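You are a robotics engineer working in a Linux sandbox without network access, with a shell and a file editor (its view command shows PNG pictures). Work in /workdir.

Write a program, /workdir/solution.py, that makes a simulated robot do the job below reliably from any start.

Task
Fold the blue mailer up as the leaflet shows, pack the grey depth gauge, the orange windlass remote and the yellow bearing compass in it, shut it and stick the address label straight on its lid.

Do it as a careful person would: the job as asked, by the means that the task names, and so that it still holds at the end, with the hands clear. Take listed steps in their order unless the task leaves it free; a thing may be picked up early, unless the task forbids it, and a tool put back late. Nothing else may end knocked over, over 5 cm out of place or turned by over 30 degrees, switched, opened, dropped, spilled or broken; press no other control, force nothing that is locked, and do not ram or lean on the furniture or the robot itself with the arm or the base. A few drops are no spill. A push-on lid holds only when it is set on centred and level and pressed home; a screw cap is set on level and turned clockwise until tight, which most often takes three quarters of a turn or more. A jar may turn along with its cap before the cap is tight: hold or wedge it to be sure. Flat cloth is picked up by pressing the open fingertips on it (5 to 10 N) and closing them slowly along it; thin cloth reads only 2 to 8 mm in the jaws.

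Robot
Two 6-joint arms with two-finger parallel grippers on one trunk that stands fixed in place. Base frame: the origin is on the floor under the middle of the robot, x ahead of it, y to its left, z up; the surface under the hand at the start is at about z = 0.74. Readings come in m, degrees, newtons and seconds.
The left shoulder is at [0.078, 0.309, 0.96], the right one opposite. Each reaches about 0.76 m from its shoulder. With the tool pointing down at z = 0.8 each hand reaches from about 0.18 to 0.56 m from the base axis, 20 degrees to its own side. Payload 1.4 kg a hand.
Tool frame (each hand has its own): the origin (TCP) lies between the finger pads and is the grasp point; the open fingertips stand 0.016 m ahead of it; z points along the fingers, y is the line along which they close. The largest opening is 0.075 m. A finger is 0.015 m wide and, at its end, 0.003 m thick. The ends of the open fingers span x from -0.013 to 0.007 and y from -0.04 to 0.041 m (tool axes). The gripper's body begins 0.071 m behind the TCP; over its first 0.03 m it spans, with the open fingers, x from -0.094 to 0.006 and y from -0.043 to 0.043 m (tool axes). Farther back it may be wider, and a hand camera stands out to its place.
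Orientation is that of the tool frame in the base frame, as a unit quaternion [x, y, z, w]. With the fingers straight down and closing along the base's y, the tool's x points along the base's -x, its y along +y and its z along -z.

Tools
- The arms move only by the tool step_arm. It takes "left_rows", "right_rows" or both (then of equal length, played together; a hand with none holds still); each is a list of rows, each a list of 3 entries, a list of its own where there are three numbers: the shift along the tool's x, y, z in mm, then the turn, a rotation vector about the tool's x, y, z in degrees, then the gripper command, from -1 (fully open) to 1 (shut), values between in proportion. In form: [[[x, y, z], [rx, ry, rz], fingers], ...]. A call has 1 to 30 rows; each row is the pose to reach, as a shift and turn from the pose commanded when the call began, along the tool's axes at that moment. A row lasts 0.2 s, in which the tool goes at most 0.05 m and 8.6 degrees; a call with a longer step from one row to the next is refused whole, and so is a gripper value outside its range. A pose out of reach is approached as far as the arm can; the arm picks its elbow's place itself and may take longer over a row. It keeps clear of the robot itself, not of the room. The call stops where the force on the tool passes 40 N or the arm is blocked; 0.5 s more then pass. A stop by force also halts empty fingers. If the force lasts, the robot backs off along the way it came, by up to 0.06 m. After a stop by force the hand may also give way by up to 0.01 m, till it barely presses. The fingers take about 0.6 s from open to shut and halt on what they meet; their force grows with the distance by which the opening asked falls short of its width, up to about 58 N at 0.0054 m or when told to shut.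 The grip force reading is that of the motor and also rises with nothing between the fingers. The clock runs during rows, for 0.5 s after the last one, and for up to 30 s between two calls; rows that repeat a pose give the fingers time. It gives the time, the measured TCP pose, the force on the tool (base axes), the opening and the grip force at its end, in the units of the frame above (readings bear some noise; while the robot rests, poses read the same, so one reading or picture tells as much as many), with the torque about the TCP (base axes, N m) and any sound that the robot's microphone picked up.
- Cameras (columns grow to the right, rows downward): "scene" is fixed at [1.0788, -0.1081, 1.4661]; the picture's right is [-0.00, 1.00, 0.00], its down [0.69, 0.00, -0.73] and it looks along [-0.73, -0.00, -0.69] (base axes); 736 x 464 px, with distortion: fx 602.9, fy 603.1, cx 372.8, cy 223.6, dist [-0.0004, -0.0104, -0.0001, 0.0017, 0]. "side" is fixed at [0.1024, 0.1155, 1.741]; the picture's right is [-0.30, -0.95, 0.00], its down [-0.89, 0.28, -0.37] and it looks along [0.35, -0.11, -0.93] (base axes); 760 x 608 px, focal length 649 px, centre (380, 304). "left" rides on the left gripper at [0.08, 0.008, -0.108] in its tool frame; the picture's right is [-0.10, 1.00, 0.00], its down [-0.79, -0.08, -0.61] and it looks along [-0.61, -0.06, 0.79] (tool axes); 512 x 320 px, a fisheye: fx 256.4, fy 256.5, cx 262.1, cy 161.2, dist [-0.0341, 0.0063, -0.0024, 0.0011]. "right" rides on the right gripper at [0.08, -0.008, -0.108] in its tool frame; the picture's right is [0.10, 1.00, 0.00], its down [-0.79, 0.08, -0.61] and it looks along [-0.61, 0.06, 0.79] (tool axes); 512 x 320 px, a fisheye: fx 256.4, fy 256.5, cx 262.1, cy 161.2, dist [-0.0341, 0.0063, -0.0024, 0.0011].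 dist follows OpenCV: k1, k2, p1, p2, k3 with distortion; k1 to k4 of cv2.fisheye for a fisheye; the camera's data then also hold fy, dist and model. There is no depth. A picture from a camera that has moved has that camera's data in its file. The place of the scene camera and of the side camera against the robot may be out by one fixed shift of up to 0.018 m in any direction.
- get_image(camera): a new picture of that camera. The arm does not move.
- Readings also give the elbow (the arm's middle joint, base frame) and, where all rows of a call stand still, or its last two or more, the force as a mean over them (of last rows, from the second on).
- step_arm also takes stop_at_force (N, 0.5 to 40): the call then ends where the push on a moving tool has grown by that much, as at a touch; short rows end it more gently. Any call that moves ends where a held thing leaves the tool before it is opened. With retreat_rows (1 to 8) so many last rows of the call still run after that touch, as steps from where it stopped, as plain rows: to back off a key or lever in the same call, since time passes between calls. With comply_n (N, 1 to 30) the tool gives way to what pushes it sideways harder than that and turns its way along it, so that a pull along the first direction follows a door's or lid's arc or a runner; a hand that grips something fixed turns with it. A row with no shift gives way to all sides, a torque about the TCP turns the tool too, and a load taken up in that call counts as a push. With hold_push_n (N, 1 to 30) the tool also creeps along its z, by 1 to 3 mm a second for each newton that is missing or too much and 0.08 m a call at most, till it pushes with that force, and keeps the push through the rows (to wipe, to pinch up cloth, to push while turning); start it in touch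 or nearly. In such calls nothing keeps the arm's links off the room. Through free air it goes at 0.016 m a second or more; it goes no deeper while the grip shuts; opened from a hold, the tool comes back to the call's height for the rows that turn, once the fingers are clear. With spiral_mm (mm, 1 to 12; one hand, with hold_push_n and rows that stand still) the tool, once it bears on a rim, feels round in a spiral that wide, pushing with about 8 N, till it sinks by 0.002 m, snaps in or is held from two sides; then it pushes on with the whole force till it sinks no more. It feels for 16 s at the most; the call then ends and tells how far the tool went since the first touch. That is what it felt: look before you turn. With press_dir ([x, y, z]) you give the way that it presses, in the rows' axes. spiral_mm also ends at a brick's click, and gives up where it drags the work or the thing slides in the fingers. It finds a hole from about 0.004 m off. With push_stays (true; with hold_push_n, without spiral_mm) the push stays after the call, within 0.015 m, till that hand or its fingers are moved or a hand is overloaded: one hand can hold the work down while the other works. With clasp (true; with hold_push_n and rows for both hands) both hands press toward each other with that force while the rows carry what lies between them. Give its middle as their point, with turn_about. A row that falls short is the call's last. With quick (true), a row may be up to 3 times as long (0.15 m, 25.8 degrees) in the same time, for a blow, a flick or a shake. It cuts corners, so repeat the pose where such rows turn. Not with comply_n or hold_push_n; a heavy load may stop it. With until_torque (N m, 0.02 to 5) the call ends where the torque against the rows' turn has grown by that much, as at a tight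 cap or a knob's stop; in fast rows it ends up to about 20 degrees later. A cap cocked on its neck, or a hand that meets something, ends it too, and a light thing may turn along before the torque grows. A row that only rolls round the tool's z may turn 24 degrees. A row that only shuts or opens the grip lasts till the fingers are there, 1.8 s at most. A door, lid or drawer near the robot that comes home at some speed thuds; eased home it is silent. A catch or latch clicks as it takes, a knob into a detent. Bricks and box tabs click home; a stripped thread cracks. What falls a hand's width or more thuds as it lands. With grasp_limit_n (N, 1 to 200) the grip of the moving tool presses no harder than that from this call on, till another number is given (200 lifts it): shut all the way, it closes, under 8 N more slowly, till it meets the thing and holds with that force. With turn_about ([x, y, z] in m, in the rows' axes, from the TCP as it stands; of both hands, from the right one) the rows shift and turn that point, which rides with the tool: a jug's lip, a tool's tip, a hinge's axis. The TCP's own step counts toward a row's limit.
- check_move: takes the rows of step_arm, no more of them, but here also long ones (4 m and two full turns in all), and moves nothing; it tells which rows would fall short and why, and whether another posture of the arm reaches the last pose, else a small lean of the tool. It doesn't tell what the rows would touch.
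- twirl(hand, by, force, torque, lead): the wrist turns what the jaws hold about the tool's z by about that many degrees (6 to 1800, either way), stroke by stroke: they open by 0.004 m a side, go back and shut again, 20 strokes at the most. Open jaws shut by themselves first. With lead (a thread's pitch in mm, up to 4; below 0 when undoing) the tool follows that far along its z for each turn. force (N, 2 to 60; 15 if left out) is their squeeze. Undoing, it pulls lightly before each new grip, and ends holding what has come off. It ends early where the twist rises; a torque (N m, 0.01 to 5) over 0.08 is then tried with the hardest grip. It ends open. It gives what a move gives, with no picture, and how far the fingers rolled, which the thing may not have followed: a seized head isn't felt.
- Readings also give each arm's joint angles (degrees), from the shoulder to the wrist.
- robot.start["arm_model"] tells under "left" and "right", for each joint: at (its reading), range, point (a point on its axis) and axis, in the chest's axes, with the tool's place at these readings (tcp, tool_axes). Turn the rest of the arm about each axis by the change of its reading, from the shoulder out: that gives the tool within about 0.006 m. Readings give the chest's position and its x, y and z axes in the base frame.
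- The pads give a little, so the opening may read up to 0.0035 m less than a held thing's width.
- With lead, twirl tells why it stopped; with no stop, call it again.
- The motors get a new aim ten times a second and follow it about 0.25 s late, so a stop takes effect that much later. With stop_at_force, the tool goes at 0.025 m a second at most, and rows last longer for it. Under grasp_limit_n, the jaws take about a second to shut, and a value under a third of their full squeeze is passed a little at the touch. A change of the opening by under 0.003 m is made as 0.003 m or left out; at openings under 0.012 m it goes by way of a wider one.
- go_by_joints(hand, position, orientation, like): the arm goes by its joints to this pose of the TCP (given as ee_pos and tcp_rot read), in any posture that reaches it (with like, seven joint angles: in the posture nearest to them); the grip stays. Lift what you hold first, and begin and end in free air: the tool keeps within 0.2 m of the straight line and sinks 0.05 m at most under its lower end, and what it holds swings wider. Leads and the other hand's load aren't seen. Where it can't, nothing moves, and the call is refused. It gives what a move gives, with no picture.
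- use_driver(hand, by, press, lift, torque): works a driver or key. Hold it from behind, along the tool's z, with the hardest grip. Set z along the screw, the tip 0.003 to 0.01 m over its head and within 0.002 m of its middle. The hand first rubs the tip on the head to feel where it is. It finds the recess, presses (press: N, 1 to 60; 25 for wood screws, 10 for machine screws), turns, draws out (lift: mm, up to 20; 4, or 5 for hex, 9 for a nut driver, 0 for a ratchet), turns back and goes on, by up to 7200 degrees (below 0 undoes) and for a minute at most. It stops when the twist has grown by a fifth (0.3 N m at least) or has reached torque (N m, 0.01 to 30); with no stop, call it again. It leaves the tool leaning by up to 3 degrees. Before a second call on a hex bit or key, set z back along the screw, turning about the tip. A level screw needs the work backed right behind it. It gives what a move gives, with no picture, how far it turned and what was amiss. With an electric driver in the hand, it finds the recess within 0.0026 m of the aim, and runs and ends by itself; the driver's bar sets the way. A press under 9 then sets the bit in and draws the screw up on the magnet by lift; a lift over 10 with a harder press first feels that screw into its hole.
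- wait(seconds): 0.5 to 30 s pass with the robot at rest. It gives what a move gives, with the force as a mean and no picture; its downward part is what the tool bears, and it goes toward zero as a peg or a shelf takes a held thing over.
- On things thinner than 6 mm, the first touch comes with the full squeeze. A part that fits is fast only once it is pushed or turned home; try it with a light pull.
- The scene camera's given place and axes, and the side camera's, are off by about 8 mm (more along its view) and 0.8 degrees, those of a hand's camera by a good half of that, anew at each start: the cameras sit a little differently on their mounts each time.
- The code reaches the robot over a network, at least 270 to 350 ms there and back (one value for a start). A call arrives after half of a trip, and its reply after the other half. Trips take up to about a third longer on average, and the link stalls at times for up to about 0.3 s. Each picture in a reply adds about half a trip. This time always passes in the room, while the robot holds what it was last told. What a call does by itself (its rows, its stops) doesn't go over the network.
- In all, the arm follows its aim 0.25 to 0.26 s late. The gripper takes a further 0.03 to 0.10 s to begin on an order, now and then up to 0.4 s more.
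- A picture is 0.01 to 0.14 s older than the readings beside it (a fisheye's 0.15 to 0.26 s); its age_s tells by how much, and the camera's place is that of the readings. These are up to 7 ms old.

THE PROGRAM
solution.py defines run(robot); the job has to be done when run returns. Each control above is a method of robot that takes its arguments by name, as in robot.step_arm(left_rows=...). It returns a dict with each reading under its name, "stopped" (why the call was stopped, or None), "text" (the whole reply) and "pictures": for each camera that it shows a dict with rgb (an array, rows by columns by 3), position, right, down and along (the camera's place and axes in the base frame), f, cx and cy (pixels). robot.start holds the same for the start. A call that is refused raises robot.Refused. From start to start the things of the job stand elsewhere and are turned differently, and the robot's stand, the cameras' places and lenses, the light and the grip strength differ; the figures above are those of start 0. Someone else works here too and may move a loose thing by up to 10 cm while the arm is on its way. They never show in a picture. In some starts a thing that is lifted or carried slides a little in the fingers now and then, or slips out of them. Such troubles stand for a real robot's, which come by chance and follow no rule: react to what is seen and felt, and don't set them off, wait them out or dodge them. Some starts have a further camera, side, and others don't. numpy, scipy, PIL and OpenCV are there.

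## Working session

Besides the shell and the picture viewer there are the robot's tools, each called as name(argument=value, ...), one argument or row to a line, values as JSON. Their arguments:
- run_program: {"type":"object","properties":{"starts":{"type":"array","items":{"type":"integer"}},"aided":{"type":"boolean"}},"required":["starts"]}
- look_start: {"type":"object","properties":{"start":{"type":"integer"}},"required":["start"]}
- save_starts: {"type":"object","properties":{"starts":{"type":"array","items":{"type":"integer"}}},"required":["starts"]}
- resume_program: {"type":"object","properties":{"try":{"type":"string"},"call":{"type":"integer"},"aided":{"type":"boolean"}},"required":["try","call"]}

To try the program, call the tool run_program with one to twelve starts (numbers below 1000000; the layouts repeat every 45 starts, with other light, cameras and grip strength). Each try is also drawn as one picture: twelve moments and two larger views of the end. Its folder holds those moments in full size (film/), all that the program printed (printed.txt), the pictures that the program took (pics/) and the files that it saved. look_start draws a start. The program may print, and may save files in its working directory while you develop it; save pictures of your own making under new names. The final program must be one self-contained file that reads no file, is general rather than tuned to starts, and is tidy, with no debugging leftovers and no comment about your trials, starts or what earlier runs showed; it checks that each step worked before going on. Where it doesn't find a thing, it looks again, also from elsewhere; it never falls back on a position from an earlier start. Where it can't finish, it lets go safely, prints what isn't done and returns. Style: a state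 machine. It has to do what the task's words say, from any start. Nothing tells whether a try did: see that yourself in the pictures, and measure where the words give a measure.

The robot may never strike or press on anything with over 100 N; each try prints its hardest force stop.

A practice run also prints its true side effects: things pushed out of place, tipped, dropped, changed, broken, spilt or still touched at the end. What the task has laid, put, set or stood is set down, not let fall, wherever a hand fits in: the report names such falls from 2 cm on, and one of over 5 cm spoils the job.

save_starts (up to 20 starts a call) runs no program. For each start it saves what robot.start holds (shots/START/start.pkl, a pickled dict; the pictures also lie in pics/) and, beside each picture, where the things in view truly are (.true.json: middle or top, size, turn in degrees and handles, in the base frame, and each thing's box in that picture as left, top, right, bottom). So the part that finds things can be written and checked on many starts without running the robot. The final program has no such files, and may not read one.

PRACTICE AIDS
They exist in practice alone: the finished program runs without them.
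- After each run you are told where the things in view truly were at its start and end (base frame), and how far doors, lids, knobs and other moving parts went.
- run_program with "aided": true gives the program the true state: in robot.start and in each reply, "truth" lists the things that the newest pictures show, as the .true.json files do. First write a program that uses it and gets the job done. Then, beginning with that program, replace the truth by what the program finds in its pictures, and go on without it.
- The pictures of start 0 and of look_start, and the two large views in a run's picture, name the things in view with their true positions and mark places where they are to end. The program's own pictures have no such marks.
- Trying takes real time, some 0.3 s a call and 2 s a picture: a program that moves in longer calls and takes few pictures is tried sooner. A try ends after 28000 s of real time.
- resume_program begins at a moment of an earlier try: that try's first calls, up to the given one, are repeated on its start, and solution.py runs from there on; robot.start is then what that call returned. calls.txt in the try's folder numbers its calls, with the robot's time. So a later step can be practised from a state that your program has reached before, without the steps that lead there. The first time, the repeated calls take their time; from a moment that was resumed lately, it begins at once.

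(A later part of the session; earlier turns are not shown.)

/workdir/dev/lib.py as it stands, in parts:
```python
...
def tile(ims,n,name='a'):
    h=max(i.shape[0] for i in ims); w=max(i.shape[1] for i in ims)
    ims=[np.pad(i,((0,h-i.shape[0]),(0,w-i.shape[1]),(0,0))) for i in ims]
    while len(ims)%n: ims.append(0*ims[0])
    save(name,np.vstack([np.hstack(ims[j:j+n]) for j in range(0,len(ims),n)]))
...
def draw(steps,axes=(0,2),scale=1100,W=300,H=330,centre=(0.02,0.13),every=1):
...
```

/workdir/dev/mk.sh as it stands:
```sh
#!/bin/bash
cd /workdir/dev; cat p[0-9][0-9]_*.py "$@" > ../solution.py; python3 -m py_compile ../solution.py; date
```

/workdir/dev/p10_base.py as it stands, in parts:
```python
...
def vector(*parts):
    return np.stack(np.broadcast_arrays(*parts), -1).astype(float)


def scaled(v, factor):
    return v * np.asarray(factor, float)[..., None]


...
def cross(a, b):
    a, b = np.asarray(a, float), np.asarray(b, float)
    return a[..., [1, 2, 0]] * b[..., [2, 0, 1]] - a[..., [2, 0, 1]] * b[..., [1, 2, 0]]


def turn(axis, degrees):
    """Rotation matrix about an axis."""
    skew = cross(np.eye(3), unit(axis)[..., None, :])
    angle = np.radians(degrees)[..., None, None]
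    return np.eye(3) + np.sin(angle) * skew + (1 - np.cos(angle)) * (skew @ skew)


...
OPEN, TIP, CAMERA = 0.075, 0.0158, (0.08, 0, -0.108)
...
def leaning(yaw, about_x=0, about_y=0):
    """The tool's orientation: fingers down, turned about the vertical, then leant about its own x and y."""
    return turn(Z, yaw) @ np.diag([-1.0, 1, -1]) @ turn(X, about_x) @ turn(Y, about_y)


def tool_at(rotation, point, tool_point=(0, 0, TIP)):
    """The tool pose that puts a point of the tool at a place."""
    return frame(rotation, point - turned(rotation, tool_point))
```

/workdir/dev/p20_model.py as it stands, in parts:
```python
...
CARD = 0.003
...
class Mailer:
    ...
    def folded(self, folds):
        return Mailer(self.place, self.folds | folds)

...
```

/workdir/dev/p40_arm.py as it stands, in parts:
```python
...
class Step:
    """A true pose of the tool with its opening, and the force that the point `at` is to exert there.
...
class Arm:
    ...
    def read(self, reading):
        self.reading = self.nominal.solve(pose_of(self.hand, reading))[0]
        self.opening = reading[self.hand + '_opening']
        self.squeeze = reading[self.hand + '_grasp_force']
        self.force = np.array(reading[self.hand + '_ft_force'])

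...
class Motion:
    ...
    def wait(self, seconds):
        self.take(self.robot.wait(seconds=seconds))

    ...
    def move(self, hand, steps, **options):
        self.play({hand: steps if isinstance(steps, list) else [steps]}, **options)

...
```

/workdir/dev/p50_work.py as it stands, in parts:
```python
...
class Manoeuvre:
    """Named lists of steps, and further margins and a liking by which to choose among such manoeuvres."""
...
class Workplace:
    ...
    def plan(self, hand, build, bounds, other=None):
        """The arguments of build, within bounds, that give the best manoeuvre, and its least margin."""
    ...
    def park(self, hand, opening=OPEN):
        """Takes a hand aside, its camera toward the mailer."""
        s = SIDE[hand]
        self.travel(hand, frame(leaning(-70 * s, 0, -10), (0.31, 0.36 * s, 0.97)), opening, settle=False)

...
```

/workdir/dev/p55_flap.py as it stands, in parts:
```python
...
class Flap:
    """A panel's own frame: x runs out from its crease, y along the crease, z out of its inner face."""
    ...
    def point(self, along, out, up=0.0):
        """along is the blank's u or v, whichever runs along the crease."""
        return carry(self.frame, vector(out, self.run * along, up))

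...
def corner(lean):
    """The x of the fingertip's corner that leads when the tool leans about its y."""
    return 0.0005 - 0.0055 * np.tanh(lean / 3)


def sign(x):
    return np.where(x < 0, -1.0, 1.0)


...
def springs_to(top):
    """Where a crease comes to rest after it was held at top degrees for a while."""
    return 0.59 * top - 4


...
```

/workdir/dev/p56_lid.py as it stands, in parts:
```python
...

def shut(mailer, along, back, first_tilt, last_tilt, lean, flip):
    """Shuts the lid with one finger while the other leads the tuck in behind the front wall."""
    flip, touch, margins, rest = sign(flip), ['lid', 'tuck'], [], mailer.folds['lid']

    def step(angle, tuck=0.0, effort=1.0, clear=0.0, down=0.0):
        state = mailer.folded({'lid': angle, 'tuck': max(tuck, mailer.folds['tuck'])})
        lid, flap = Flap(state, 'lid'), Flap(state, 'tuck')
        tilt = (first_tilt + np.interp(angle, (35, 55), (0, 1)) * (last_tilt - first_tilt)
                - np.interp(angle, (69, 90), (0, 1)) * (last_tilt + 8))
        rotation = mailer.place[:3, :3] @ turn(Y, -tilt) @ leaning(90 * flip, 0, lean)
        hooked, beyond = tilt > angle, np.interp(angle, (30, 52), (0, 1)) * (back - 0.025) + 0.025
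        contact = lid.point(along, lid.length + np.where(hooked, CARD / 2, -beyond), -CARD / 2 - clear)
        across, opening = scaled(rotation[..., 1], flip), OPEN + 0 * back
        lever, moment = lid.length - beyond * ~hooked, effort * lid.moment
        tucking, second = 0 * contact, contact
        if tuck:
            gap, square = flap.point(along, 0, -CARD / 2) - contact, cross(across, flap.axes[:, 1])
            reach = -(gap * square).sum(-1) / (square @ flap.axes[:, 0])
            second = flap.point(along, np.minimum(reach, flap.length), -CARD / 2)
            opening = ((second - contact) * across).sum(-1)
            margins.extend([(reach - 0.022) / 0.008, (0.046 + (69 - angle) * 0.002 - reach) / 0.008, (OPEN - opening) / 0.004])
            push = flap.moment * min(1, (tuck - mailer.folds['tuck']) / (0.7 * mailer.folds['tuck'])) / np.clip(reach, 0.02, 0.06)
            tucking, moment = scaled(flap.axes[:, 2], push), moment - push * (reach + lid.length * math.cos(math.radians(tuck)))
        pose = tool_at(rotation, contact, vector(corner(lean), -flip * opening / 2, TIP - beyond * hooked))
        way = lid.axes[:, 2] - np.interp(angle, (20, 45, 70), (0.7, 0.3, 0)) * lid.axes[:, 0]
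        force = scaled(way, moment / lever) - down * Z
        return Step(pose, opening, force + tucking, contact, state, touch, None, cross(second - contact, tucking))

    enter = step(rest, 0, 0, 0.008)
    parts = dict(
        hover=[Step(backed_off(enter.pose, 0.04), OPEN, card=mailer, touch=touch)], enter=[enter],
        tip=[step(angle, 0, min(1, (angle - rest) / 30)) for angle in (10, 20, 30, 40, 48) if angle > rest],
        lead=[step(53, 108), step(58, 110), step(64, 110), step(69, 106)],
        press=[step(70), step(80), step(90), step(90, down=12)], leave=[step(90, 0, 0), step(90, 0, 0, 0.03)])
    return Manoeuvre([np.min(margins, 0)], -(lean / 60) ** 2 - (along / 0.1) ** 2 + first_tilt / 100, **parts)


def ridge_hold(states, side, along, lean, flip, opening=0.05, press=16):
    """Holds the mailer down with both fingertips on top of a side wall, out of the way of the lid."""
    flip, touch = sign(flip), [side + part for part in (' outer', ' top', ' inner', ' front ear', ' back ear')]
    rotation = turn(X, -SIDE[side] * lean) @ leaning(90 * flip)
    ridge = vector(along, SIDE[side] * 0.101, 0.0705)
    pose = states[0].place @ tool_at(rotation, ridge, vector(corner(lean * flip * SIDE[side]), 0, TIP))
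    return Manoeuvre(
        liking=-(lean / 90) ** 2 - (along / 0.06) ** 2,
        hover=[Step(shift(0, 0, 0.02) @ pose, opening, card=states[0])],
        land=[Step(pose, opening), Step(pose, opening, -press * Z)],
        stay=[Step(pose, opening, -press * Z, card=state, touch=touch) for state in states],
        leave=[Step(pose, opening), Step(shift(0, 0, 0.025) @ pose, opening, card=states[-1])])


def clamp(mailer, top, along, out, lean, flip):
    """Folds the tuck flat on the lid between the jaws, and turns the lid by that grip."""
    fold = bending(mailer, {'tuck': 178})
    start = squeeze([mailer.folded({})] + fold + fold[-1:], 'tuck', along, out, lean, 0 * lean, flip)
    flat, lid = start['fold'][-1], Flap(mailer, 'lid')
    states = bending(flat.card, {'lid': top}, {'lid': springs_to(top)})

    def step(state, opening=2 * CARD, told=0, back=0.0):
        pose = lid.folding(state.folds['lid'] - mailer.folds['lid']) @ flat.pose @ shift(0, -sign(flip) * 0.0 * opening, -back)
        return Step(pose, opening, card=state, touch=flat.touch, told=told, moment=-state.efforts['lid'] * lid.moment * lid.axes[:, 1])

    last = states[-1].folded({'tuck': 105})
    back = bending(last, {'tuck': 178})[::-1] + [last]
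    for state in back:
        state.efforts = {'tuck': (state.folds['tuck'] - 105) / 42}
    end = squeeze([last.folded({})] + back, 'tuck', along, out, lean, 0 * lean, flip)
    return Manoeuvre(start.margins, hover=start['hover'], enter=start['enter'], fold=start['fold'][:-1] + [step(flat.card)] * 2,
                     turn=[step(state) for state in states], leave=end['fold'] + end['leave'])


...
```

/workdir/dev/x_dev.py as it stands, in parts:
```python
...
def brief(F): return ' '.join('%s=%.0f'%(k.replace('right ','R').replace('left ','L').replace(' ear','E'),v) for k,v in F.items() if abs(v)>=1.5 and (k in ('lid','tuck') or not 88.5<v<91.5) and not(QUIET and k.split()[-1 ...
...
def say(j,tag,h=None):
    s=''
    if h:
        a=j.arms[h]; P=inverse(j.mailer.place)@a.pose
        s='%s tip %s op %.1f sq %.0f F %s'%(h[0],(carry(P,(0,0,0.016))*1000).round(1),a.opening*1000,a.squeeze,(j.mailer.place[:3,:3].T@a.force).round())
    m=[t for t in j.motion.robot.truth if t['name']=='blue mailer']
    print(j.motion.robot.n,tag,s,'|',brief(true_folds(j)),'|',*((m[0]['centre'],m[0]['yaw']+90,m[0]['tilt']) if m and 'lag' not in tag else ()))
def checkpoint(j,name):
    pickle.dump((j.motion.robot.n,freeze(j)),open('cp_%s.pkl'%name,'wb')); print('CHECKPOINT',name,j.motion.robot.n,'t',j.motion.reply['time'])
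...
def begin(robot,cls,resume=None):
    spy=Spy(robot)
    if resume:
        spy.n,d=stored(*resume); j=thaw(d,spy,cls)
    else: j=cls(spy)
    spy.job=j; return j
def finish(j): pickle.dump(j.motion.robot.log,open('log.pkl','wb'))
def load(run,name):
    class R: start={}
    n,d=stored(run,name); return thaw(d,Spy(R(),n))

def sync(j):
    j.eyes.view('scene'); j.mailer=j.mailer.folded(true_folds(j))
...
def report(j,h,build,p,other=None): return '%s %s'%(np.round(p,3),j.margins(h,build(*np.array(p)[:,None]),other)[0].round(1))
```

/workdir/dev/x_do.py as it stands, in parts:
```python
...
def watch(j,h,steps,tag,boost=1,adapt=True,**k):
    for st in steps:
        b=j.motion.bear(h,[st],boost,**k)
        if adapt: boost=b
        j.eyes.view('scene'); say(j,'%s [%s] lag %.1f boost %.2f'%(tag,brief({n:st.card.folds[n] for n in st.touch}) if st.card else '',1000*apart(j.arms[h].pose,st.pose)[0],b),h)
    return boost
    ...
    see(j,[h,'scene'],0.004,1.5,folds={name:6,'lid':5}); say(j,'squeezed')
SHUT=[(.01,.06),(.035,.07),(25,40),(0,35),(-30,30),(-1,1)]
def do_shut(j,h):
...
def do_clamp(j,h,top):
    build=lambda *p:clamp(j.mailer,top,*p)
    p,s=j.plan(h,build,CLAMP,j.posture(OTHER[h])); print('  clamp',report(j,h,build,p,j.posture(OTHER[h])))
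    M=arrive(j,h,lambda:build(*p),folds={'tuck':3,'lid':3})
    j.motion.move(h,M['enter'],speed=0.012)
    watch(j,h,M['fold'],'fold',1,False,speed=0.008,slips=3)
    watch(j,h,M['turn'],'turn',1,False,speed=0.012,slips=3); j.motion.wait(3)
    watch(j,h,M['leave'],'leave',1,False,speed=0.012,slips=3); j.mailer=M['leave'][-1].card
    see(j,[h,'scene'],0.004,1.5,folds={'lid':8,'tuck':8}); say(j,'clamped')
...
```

resume_program(
  try="054_start14",
  call=669,
  aided=true,
)

```text
start 14: the program ran to its end; ended at 1563 s after 80 calls; force stops 0; side effects: none; picture: runs/056_start14/film.png
truly, at the start (base frame, m): blue mailer middle [0.394, -0.033, 0.741], turned -76.0 degrees; grey depth gauge middle [0.628, 0.269, 0.758], turned -97.0 degrees; blue mailer inside top [0.397, -0.032, 0.743], turned -76.0 degrees; orange windlass remote middle [0.538, 0.275, 0.758], turned -90.0 degrees; yellow bearing compass middle [0.454, 0.281, 0.758], turned -94.0 degrees; address label middle [0.533, -0.335, 0.815], turned -53.0 degrees; blue mailer front wall middle [0.302, -0.057, 0.741], turned to 0.0 degrees (shut 90.0, open 0.0); blue mailer right front ear middle [0.334, -0.18, 0.741], turned to -0.0 degrees (shut 90.0, open 0.0); blue mailer right outer wall middle [0.427, -0.166, 0.741], turned to 0.0 degrees (shut 90.0, open 0.0); blue mailer right wall top middle [0.436, -0.202, 0.741], turned to 0.0 degrees (shut 90.0, open 0.0); blue mailer right inner wall middle [0.445, -0.237, 0.741], turned to 0.0 degrees (shut 90.0, open 0.0); blue mailer left front ear middle [0.271, 0.067, 0.741], turned to -0.0 degrees (shut 90.0, open 0.0); blue mailer right back ear middle [0.516, -0.134, 0.741], turned to 0.0 degrees (shut 90.0,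 open 0.0); blue mailer back wall middle [0.486, -0.01, 0.741], turned to -0.0 degrees (shut 90.0, open 0.0); blue mailer left outer wall middle [0.36, 0.099, 0.741], turned to 0.0 degrees (shut 90.0, open 0.0); blue mailer left wall top middle [0.351, 0.135, 0.741], turned to 0.0 degrees (shut 90.0, open 0.0)
truly, at the end (base frame, m): blue mailer middle [0.408, 0.035, 0.741], turned -94.0 degrees; grey depth gauge middle [0.423, 0.084, 0.752], turned 177.0 degrees; blue mailer inside top [0.412, 0.034, 0.743], turned -94.0 degrees; orange windlass remote middle [0.408, 0.03, 0.752], turned 175.0 degrees; yellow bearing compass middle [0.407, -0.025, 0.752], turned 118.0 degrees; address label middle [0.533, -0.335, 0.815], turned -53.0 degrees; blue mailer left lid wing middle [0.419, 0.125, 0.843], turned to 93.3 degrees (shut 90.0, open 0.0); blue mailer left wall top middle [0.415, 0.135, 0.809], turned to 75.1 degrees (shut 90.0, open 0.0); blue mailer left outer wall middle [0.415, 0.138, 0.775], turned to 89.8 degrees (shut 90.0, open 0.0); label feeder middle [0.563, -0.313, 0.777], turned -53.0 degrees; blue mailer left inner wall middle [0.415, 0.131, 0.777], turned to 104.1 degrees (shut 90.0, open 0.0); instrument board middle [0.543, 0.275, 0.744], turned -94.0 degrees; blue mailer right lid wing middle [0.406, -0.056, 0.843], turned to 92.1 degrees (shut 90.0, open 0.0); blue mailer tuck flap middle [0.378, 0.037, 0.883], turned to 101.5 degrees (shut 90.0, open 0.0); blue mailer right wall top middle [0.401, -0.065, 0.809], turned to 82.3 degrees (shut 90.0, open 0.0); blue mailer right outer wall middle [0.401, -0.069, 0.775], turned to 89.6 degrees (shut 90.0, open 0.0)
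truly, parts that move: blue mailer front wall turns from 90 (shut) to 0 (open) degrees: 0 at the start, 0 to 89.6 on the way, 89.3 at the end; blue mailer right front ear turns from 90 (shut) to 0 (open) degrees: -0 at the start, -0 to 89.6 on the way, 89.6 at the end; blue mailer right outer wall turns from 90 (shut) to 0 (open) degrees: 0 at the start, 0 to 89.6 on the way, 89.6 at the end; blue mailer right wall top turns from 90 (shut) to 0 (open) degrees: 0 at the start, 0 to 82.5 on the way, 82.3 at the end; blue mailer right inner wall turns from 90 (shut) to 0 (open) degrees: 0 at the start, 0 to 97.1 on the way, 97.1 at the end; blue mailer left front ear turns from 90 (shut) to 0 (open) degrees: -0 at the start, -0 to 89.6 on the way, 89.6 at the end; blue mailer right back ear turns from 90 (shut) to 0 (open) degrees: 0 at the start, 0 to 0 on the way, 0 at the end; blue mailer back wall turns from 90 (shut) to 0 (open) degrees: -0 at the start, -0 to 91.1 on the way, 91.1 at the end
ip [ 12.9  11.3 132.3] op 19.8 sq 1 F [ 0. -1.  1.] | tuck=151 lid=38 Lwing=93 Rwing=92 |
708 leave [tuck=142 lid=37] lag 5.6 boost 0.41 l tip [  4.6  14.5 133.1] op 31.9 sq 1 F [ 1. -1.  0.] | tuck=132 lid=39 Lwing=93 Rwing=92 |
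710 leave [tuck=123 lid=37] lag 5.3 boost 0.30 l tip [ -5.6  15.  139. ] op 41.0 sq 0 F [ 1.  0. -1.] | tuck=113 lid=38 Lwing=93 Rwing=92 |
712 leave [tuck=105 lid=37] lag 2.9 boost 1.00 l tip [-17.5  13.1 147.6] op 46.0 sq 0 F [ 1. -1.  0.] | tuck=104 lid=38 Lwing=93 Rwing=92 |
714 leave [tuck=105 lid=37] lag 2.6 boost 1.00 l tip [-19.   13.5 149.3] op 60.0 sq 0 F [0. 0. 1.] | tuck=104 lid=35 Lwing=93 Rwing=92 |
716 leave [tuck=105 lid=37] lag 0.9 boost 1.00 l tip [-55.2  35.6 192.8] op 60.0 sq 0 F [ 2. -0. -0.] | tuck=104 Lwing=93 lid=35 Rwing=92 |
  look ['left', 'scene'] q 0.70 [0.412 0.03 ] left wing 95/93 lid 37/35 right wing 90/92 right top 84/82
718 clamped  | tuck=104 Lwing=93 lid=35 Rwing=92 | [0.426, 0.03, 0.741] -1.0 0
CHECKPOINT clamped 718 t 1493.4
  press [   0.001    0.02  -137.384    4.037    0.598] [1.6 2.  2.  2.  2.  2. ]
  look ['left', 'scene'] q 0.80 [0.414 0.03 ] left wing 95/93 right wing 90/92 right top 84/82
730 press [lid=51 tuck=104] lag 2.2 boost 1.12 l tip [-10.4   0.5 134.5] op 0.0 sq 45 F [-1.  2. -1.] | tuck=104 lid=49 Lwing=93 Rwing=92 |
732 press [lid=66 tuck=104] lag 7.8 boost 1.61 l tip [-22.2  -0.1 119.2] op 0.0 sq 45 F [ 1. -1.  3.] | tuck=104 lid=60 Lwing=93 Rwing=92 |
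734 press [lid=78 tuck=104] lag 25.8 boost 2.20 l tip [-19.7  -1.7 115.2] op 0.0 sq 45 F [1. 0. 8.] | lid=60 tuck=103 Lwing=93 Rwing=92 |
736 press [lid=90 tuck=104] lag 44.1 boost 2.20 l tip [-11.9  -4.2 109.8] op 0.0 sq 46 F [-0.  1. 12.] | lid=60 tuck=102 Lwing=93 Rwing=92 front=88 |
738 press [lid=90 tuck=104] lag 41.3 boost 1.44 l tip [-12.   -5.  106.4] op 0.0 sq 45 F [-0.  2. 21.] | lid=61 tuck=99 Lwing=93 Rwing=92 front=87 |
741 leave [lid=90 tuck=104] lag 44.6 boost 1.00 l tip [ -9.2  -4.4 108.8] op 0.0 sq 46 F [ 1. -0. 12.] | lid=62 tuck=99 Lwing=93 Rwing=92 front=87 |
743 leave [lid=90 tuck=104] lag 27.2 boost 1.00 l tip [-16.5  -3.1 111.7] op 0.0 sq 46 F [ 1. -0.  1.] | lid=60 tuck=102 Lwing=93 Rwing=92 |
745 leave [lid=90 tuck=104] lag 7.5 boost 1.00 l tip [-30.1   2.3 136.4] op 0.0 sq 46 F [0. 1. 0.] | tuck=102 lid=49 Lwing=93 Rwing=92 |
746 pressed  | tuck=102 lid=49 Lwing=93 Rwing=92 | [0.41, 0.031, 0.741] -3.0 0
749 end  | Lwing=93 Rwing=92 tuck=102 | [0.408, 0.035, 0.741] -4.0 0
CHECKPOINT shut 749 t 1562.1
```

```bash
cd /workdir; cat runs/056_start14/printed.txt | cut -c1-200
```

```text
  clamp [ 0.019  0.043 21.606 -0.399] [1.4 2.  2.  1.2 2.  2.  1.7]
  look ['left', 'scene'] q 0.75 [0.4   0.031] tuck 67/70 left wing 95/94 right wing 90/92
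681 fold [tuck=89 lid=2] lag 2.4 boost 0.89 l tip [ 43.5  14.7 191.4] op 43.7 sq 0 F [-0.  0.  1.] | tuck=87 Lwing=94 Rwing=92 |
683 fold [tuck=111 lid=2] lag 5.6 boost 0.93 l tip [ 47.   15.6 176.1] op 43.7 sq 0 F [-0. -1.  3.] | tuck=110 Lwing=94 Rwing=92 |
685 fold [tuck=133 lid=2] lag 4.5 boost 0.95 l tip [ 50.1  15.7 161.9] op 35.7 sq 1 F [-1.  1.  3.] | tuck=133 Lwing=94 Rwing=92 |
687 fold [tuck=156 lid=2] lag 4.2 boost 1.18 l tip [ 54.3  14.6 155.2] op 22.8 sq 1 F [-2. -0.  3.] | tuck=150 Lwing=94 Rwing=92 |
689 fold [tuck=178 lid=2] lag 8.8 boost 1.00 l tip [ 56.7  14.2 155. ] op 6.5 sq 23 F [-1.  2.  2.] | tuck=172 lid=2 Lwing=94 Rwing=92 |
691 fold [tuck=178 lid=2] lag 8.8 boost 1.00 l tip [ 56.7  14.2 154.9] op 6.5 sq 23 F [-2.  1.  2.] | tuck=172 lid=2 Lwing=94 Rwing=92 |
693 turn [tuck=178 lid=24] lag 8.9 boost 1.00 l tip [ 25.1  13.3 147.7] op 6.5 sq 24 F [ 0. -0.  5.] | tuck=172 lid=23 Lwing=94 Rwing=92 |
695 turn [tuck=178 lid=47] lag 5.7 boost 1.00 l tip [  8.1  10.6 127.2] op 6.5 sq 23 F [ 2. -2. -0.] | tuck=172 lid=46 Lwing=94 Rwing=92 |
697 turn [tuck=178 lid=70] lag 6.3 boost 1.00 l tip [-10.    9.6 101.6] op 6.5 sq 22 F [ 1. -1.  1.] | tuck=172 lid=66 Lwing=94 Rwing=92 |
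699 turn [tuck=178 lid=54] lag 1.9 boost 1.00 l tip [  0.6  12.7 117.4] op 6.5 sq 23 F [-0. -1.  0.] | tuck=172 lid=54 Lwing=94 Rwing=92 |
701 turn [tuck=178 lid=37] lag 4.7 boost 1.00 l tip [ 18.8  11.3 134.6] op 6.1 sq 22 F [-0. -1. -0.] | tuck=172 lid=39 Lwing=94 Rwing=92 |
704 leave [tuck=178 lid=37] lag 4.7 boost 1.00 l tip [ 18.5  11.8 135.1] op 6.5 sq 7 F [0. 0. 0.] | tuck=172 lid=39 Lwing=94 Rwing=92 |
706 leave [tuck=160 lid=37] lag 5.3 boost 0.53 l tip [ 12.9  11.3 132.3] op 19.8 sq 1 F [ 0. -1.  1.] | tuck=151 lid=38 Lwing=93 Rwing=92 |
708 leave [tuck=142 lid=37] lag 5.6 boost 0.41 l tip [  4.6  14.5 133.1] op 31.9 sq 1 F [ 1. -1.  0.] | tuck=132 lid=39 Lwing=93 Rwing=92 |
710 leave [tuck=123 lid=37] lag 5.3 boost 0.30 l tip [ -5.6  15.  139. ] op 41.0 sq 0 F [ 1.  0. -1.] | tuck=113 lid=38 Lwing=93 Rwing=92 |
712 leave [tuck=105 lid=37] lag 2.9 boost 1.00 l tip [-17.5  13.1 147.6] op 46.0 sq 0 F [ 1. -1.  0.] | tuck=104 lid=38 Lwing=93 Rwing=92 |
714 leave [tuck=105 lid=37] lag 2.6 boost 1.00 l tip [-19.   13.5 149.3] op 60.0 sq 0 F [0. 0. 1.] | tuck=104 lid=35 Lwing=93 Rwing=92 |
716 leave [tuck=105 lid=37] lag 0.9 boost 1.00 l tip [-55.2  35.6 192.8] op 60.0 sq 0 F [ 2. -0. -0.] | tuck=104 Lwing=93 lid=35 Rwing=92 |
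  look ['left', 'scene'] q 0.70 [0.412 0.03 ] left wing 95/93 lid 37/35 right wing 90/92 right top 84/82
718 clamped  | tuck=104 Lwing=93 lid=35 Rwing=92 | [0.426, 0.03, 0.741] -1.0 0
CHECKPOINT clamped 718 t 1493.4
  press [   0.001    0.02  -137.384    4.037    0.598] [1.6 2.  2.  2.  2.  2. ]
  look ['left', 'scene'] q 0.80 [0.414 0.03 ] left wing 95/93 right wing 90/92 right top 84/82
730 press [lid=51 tuck=104] lag 2.2 boost 1.12 l tip [-10.4   0.5 134.5] op 0.0 sq 45 F [-1.  2. -1.] | tuck=104 lid=49 Lwing=93 Rwing=92 |
732 press [lid=66 tuck=104] lag 7.8 boost 1.61 l tip [-22.2  -0.1 119.2] op 0.0 sq 45 F [ 1. -1.  3.] | tuck=104 lid=60 Lwing=93 Rwing=92 |
734 press [lid=78 tuck=104] lag 25.8 boost 2.20 l tip [-19.7  -1.7 115.2] op 0.0 sq 45 F [1. 0. 8.] | lid=60 tuck=103 Lwing=93 Rwing=92 |
736 press [lid=90 tuck=104] lag 44.1 boost 2.20 l tip [-11.9  -4.2 109.8] op 0.0 sq 46 F [-0.  1. 12.] | lid=60 tuck=102 Lwing=93 Rwing=92 front=88 |
738 press [lid=90 tuck=104] lag 41.3 boost 1.44 l tip [-12.   -5.  106.4] op 0.0 sq 45 F [-0.  2. 21.] | lid=61 tuck=99 Lwing=93 Rwing=92 front=87 |
741 leave [lid=90 tuck=104] lag 44.6 boost 1.00 l tip [ -9.2  -4.4 108.8] op 0.0 sq 46 F [ 1. -0. 12.] | lid=62 tuck=99 Lwing=93 Rwing=92 front=87 |
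743 leave [lid=90 tuck=104] lag 27.2 boost 1.00 l tip [-16.5  -3.1 111.7] op 0.0 sq 46 F [ 1. -0.  1.] | lid=60 tuck=102 Lwing=93 Rwing=92 |
745 leave [lid=90 tuck=104] lag 7.5 boost 1.00 l tip [-30.1   2.3 136.4] op 0.0 sq 46 F [0. 1. 0.] | tuck=102 lid=49 Lwing=93 Rwing=92 |
746 pressed  | tuck=102 lid=49 Lwing=93 Rwing=92 | [0.41, 0.031, 0.741] -3.0 0
749 end  | Lwing=93 Rwing=92 tuck=102 | [0.408, 0.035, 0.741] -4.0 0
CHECKPOINT shut 749 t 1562.1
```

```bash
cd /workdir/dev; python - <<'E'
s=open('p56_lid.py').read()
a=s.index("def shut("); b=s.index("def ridge_hold(")
new='''def shut(mailer, along, back, first_tilt, last_tilt, lean, flip):
    """Shuts the lid with one finger while the other leads the tuck in behind the front wall."""
    flip, touch, margins, rest = sign(flip), ['lid', 'tuck'], [], mailer.folds['lid']

    def step(angle, tuck=0.0, clear=0.0, down=0.0, opening=OPEN):
        state = mailer.folded({'lid': angle, 'tuck': max(tuck, mailer.folds['tuck'])})
        lid, flap = Flap(state, 'lid'), Flap(state, 'tuck')
        tilt = (first_tilt + np.interp(angle, (rest, 55), (0, 1)) * (last_tilt - first_tilt)
                - np.interp(angle, (72, 90), (0, 1)) * (last_tilt + 8))
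        rotation = mailer.place[:3, :3] @ turn(Y, -tilt) @ leaning(90 * flip, 0, lean)
        contact = lid.point(along, lid.length - back, -CARD / 2 - clear)
        across, opening = scaled(rotation[..., 1], flip), opening + 0 * back
        moment = lid.moment * (angle - max(rest, springs_to(angle))) / 42 * (clear == 0)
        tucking, second = 0 * contact, contact
        if tuck:
            gap, square = flap.point(along, 0, -CARD / 2) - contact, cross(across, flap.axes[:, 1])
            reach = -(gap * square).sum(-1) / (square @ flap.axes[:, 0])
            second = flap.point(along, np.minimum(reach, flap.length), -CARD / 2)
            opening = ((second - contact) * across).sum(-1)
            margins.extend([(reach - 0.022) / 0.008, (0.046 + (69 - angle) * 0.002 - reach) / 0.008, (OPEN - opening) / 0.004])
            push = flap.moment * (state.folds['tuck'] - mailer.folds['tuck']) / 42 / np.clip(reach, 0.02, 0.06)
            tucking, moment = scaled(flap.axes[:, 2], push), moment - push * (reach + lid.length * math.cos(math.radians(tuck)))
        pose = tool_at(rotation, contact, vector(corner(lean), -flip * opening / 2, TIP))
        force = scaled(lid.axes[:, 2] - 0.3 * (angle < 70) * lid.axes[:, 0], moment / (lid.length - back)) - down * Z
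        return Step(pose, opening, force + tucking, contact, state, touch, None, cross(second - contact, tucking))

    parts = dict(
        hover=[step(rest, 0, 0.02)], enter=[step(rest, 0, 0.005)], tip=[step(rest), step(48)],
        lead=[step(53, 112), step(58, 114), step(64, 114), step(69, 112)],
        press=[step(71), step(80), step(90), step(90, down=8)], leave=[step(90, 0, 0.001), step(90, 0, 0.03)])
    margins.append((rest - first_tilt - 8) / 8)
    return Manoeuvre([np.min(margins, 0)], -(lean / 60) ** 2 - (along / 0.1) ** 2, **parts)


'''
s=s[:a]+new+s[s.index("def clamp("):]
open('p56_lid.py','w').write(s)
s=open('x_do.py').read()
s=s[:s.index("RIDGE=[")]+s[s.index("CLAMP=["):]
s=s.replace("SHUT=[(.01,.06),(.035,.07),(25,40),(0,35),(-30,30),(-1,1)]","SHUT=[(-.05,.05),(.025,.07),(0,30),(0,35),(-30,30),(-1,1)]")
s=s.replace("""    watch(j,h,M['fold'],'fold',1,False,speed=0.008,slips=3)
    watch(j,h,M['turn'],'turn',1,False,speed=0.012,slips=3); j.motion.wait(3)
    watch(j,h,M['leave'],'leave',1,False,speed=0.012,slips=3)""","""    j.motion.move(h,M['fold'],speed=0.008,slips=3)
    j.motion.move(h,M['turn'],speed=0.012,slips=3); j.motion.wait(3)
    j.motion.move(h,M['leave'],speed=0.012,slips=3)""")
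open('x_do.py','w').write(s)
E
cat > t21.py <<'E'
from lib import *
exec(open('x_do.py').read())
j=load('056','clamped'); print(j.mailer.place[:3,3],brief(j.mailer.folds))
h,o,side='left','right','right'
build=lambda *p:shut(j.mailer,*p)
p,s=j.plan(h,build,SHUT); print(report(j,h,build,p))
M=build(*p)
tile([cv2.resize(i,None,fx=.7,fy=.7,interpolation=cv2.INTER_AREA) for i in draw(M.steps)],7)
E
python t21.py
cat > e34.py <<'E'
def run(robot):
    j=begin(robot,Workplace,('054','tuck2'))
    try:
        j.park('left')
        do_clamp(j,'left',70); checkpoint(j,'clamped'); do_shut(j,'left'); j.park('left'); j.motion.wait(20); sync(j); say(j,'end'); checkpoint(j,'shut')
    finally: finish(j)
E
./mk.sh x_dev.py x_do.py e34.py
```

```text
[0.412 0.03  0.74 ] lid=37 tuck=103 Lwing=95
[-0.002  0.043  3.545 25.205 -0.546 -0.823] [1.7 2.  2.  2.  2.  2.  1.5]
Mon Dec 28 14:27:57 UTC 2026
```

resume_program(
  try="054_start14",
  call=669,
  aided=true,
)

```text
start 14: the program ran to its end; ended at 1538 s after 49 calls; force stops 0; side effects: none; picture: runs/057_start14/film.png
truly, at the start (base frame, m): blue mailer middle [0.394, -0.033, 0.741], turned -76.0 degrees; grey depth gauge middle [0.628, 0.269, 0.758], turned -97.0 degrees; blue mailer inside top [0.397, -0.032, 0.743], turned -76.0 degrees; orange windlass remote middle [0.538, 0.275, 0.758], turned -90.0 degrees; yellow bearing compass middle [0.454, 0.281, 0.758], turned -94.0 degrees; address label middle [0.533, -0.335, 0.815], turned -53.0 degrees; blue mailer front wall middle [0.302, -0.057, 0.741], turned to 0.0 degrees (shut 90.0, open 0.0); blue mailer right front ear middle [0.334, -0.18, 0.741], turned to -0.0 degrees (shut 90.0, open 0.0); blue mailer right outer wall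 middle [0.427, -0.166, 0.741], turned to 0.0 degrees (shut 90.0, open 0.0); blue mailer right wall top middle [0.436, -0.202, 0.741], turned to 0.0 degrees (shut 90.0, open 0.0); blue mailer right inner wall middle [0.445, -0.237, 0.741], turned to 0.0 degrees (shut 90.0, open 0.0); blue mailer left front ear middle [0.271, 0.067, 0.741], turned to -0.0 degrees (shut 90.0, open 0.0); blue mailer right back ear middle [0.516, -0.134, 0.741], turned to 0.0 degrees (shut 90.0, open 0.0); blue mailer back wall middle [0.486, -0.01, 0.741], turned to -0.0 degrees (shut 90.0, open 0.0); blue mailer left outer wall middle [0.36, 0.099, 0.741], turned to 0.0 degrees (shut 90.0, open 0.0); blue mailer left wall top middle [0.351, 0.135, 0.741], turned to 0.0 degrees (shut 90.0, open 0.0)
truly, at the end (base frame, m): blue mailer middle [0.424, 0.028, 0.741], turned -90.0 degrees; grey depth gauge middle [0.435, 0.079, 0.752], turned -178.0 degrees; blue mailer inside top [0.428, 0.028, 0.743], turned -90.0 degrees; orange windlass remote middle [0.425, 0.024, 0.752], turned 180.0 degrees; yellow bearing compass middle [0.427, -0.031, 0.752], turned 122.0 degrees; address label middle [0.533, -0.335, 0.815], turned -53.0 degrees; blue mailer left wall top middle [0.423, 0.129, 0.809], turned to 75.2 degrees (shut 90.0, open 0.0); blue mailer left lid wing middle [0.418, 0.119, 0.81], turned to 93.4 degrees (shut 90.0, open 0.0); label feeder middle [0.563, -0.313, 0.777], turned -53.0 degrees; blue mailer left outer wall middle [0.423, 0.132, 0.775], turned to 89.8 degrees (shut 90.0, open 0.0); blue mailer left inner wall middle [0.423, 0.125, 0.777], turned to 104.0 degrees (shut 90.0, open 0.0); instrument board middle [0.543, 0.275, 0.744], turned -94.0 degrees; blue mailer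 right wall top middle [0.424, -0.072, 0.809], turned to 82.4 degrees (shut 90.0, open 0.0); blue mailer right lid wing middle [0.419, -0.063, 0.81], turned to 92.1 degrees (shut 90.0, open 0.0); blue mailer right outer wall middle [0.425, -0.075, 0.775], turned to 89.6 degrees (shut 90.0, open 0.0); blue mailer tuck flap middle [0.37, 0.028, 0.828], turned to 104.5 degrees (shut 90.0, open 0.0)
truly, parts that move: blue mailer front wall turns from 90 (shut) to 0 (open) degrees: 0 at the start, 0 to 89.5 on the way, 89.4 at the end; blue mailer right front ear turns from 90 (shut) to 0 (open) degrees: -0 at the start, -0 to 89.6 on the way, 89.6 at the end; blue mailer right outer wall turns from 90 (shut) to 0 (open) degrees: 0 at the start, 0 to 89.6 on the way, 89.6 at the end; blue mailer right wall top turns from 90 (shut) to 0 (open) degrees: 0 at the start, 0 to 82.5 on the way, 82.4 at the end; blue mailer right inner wall turns from 90 (shut) to 0 (open) degrees: 0 at the start, 0 to 96.9 on the way, 96.9 at the end; blue mailer left front ear turns from 90 (shut) to 0 (open) degrees: -0 at the start, -0 to 89.6 on the way, 89.6 at the end; blue mailer right back ear turns from 90 (shut) to 0 (open) degrees: 0 at the start, 0 to 0 on the way, 0 at the end; blue mailer back wall turns from 90 (shut) to 0 (open) degrees: -0 at the start, -0 to 91.1 on the way, 91.1 at the end
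  clamp [ 0.019  0.043 21.606 -0.399] [1.4 2.  2.  1.2 2.  2.  1.7]
  look ['left', 'scene'] q 0.68 [0.399 0.031] tuck 67/70 left wing 95/94 right wing 90/92
  look ['left', 'scene'] q 0.74 [0.418 0.029] left wing 95/93 right wing 90/92
681 clamped  | tuck=104 Lwing=93 lid=33 Rwing=92 | [0.432, 0.028, 0.741] 0.0 0
CHECKPOINT clamped 681 t 1468.0
  shut [-0.001  0.047  8.16  22.22  -1.795 -0.593] [1.6 2.  2.  2.  2.  2.  1.5]
  look ['left', 'scene'] q 0.85 [0.419 0.028] tuck 107/104 right wing 90/92 left wing 95/93
689 tip [lid=35 tuck=107] lag 2.0 boost 1.00 l tip [-14.9  -5.  122. ] op 74.9 sq 0 F [ 1.  0. -0.] | tuck=104 lid=34 Rwing=92 Lwing=93 |
691 tip [lid=48 tuck=107] lag 2.4 boost 1.07 l tip [-25.   -5.5 106.3] op 74.9 sq 0 F [ 2. -1.  1.] | tuck=104 lid=45 Rwing=92 Lwing=93 |
693 lead [lid=53 tuck=112] lag 0.7 boost 1.01 l tip [-21.7  -4.7 103.2] op 57.0 sq 1 F [ 1. -1.  1.] | tuck=114 lid=50 Rwing=92 Lwing=93 |
695 lead [lid=58 tuck=114] lag 1.7 boost 1.11 l tip [-22.7  -5.3  99.3] op 51.3 sq 0 F [ 0. -0.  1.] | tuck=119 lid=54 Rwing=92 Lwing=93 |
697 lead [lid=64 tuck=114] lag 2.8 boost 1.12 l tip [-24.   -5.3  94. ] op 49.4 sq 1 F [-1.  1.  3.] | tuck=120 lid=58 Rwing=92 Lwing=93 |
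699 lead [lid=69 tuck=112] lag 3.8 boost 1.19 l tip [-26.2  -5.8  89.4] op 49.4 sq 1 F [-1. -1.  3.] | tuck=120 lid=62 Rwing=92 Lwing=93 |
701 press [lid=71 tuck=107] lag 4.1 boost 1.11 l tip [-37.2  -5.8  80.4] op 74.9 sq 0 F [ 1. -1.  2.] | tuck=105 lid=63 Rwing=92 Lwing=93 |
703 press [lid=80 tuck=107] lag 1.9 boost 1.03 l tip [-44.7  -3.7  76.6] op 74.9 sq 0 F [-1.  0.  2.] | tuck=103 lid=74 Rwing=92 Lwing=93 |
705 press [lid=90 tuck=107] lag 1.7 boost 0.97 l tip [-46.9  -3.1  74.2] op 74.9 sq 0 F [-3.  1.  2.] | lid=86 tuck=100 Rwing=92 Lwing=93 |
707 press [lid=90 tuck=107] lag 6.4 boost 0.90 l tip [-47.8  -5.2  68.8] op 74.9 sq 0 F [ 1.  0. 10.] | lid=91 tuck=96 Rwing=92 Lwing=93 |
710 leave [lid=90 tuck=107] lag 3.2 boost 1.00 l tip [-47.2  -3.   73.2] op 74.9 sq 0 F [-2.  2.  2.] | lid=88 tuck=96 Rwing=92 Lwing=93 |
712 leave [lid=90 tuck=107] lag 3.1 boost 1.00 l tip [-46.7  -3.4 102.5] op 74.9 sq 0 F [-1.  1.  1.] | tuck=104 lid=65 Rwing=92 Lwing=93 |
  look ['left', 'scene'] q 0.64 [0.409 0.028] tuck 107/104 lid 84/65 right wing 90/92 left wing 95/93 back 89/91
715 shut  | tuck=104 lid=65 Rwing=92 Lwing=93 | [0.424, 0.028, 0.741] 0.0 0
718 end  | Lwing=93 Rwing=92 | [0.424, 0.028, 0.741] 0.0 0
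CHECKPOINT shut 718 t 1537.8
```

```bash
cd /workdir; head -8 runs/057_start14/printed.txt | cut -c1-200
```

```text
  clamp [ 0.019  0.043 21.606 -0.399] [1.4 2.  2.  1.2 2.  2.  1.7]
  look ['left', 'scene'] q 0.68 [0.399 0.031] tuck 67/70 left wing 95/94 right wing 90/92
  look ['left', 'scene'] q 0.74 [0.418 0.029] left wing 95/93 right wing 90/92
681 clamped  | tuck=104 Lwing=93 lid=33 Rwing=92 | [0.432, 0.028, 0.741] 0.0 0
CHECKPOINT clamped 681 t 1468.0
  shut [-0.001  0.047  8.16  22.22  -1.795 -0.593] [1.6 2.  2.  2.  2.  2.  1.5]
  look ['left', 'scene'] q 0.85 [0.419 0.028] tuck 107/104 right wing 90/92 left wing 95/93
689 tip [lid=35 tuck=107] lag 2.0 boost 1.00 l tip [-14.9  -5.  122. ] op 74.9 sq 0 F [ 1.  0. -0.] | tuck=104 lid=34 Rwing=92 Lwing=93 |
```

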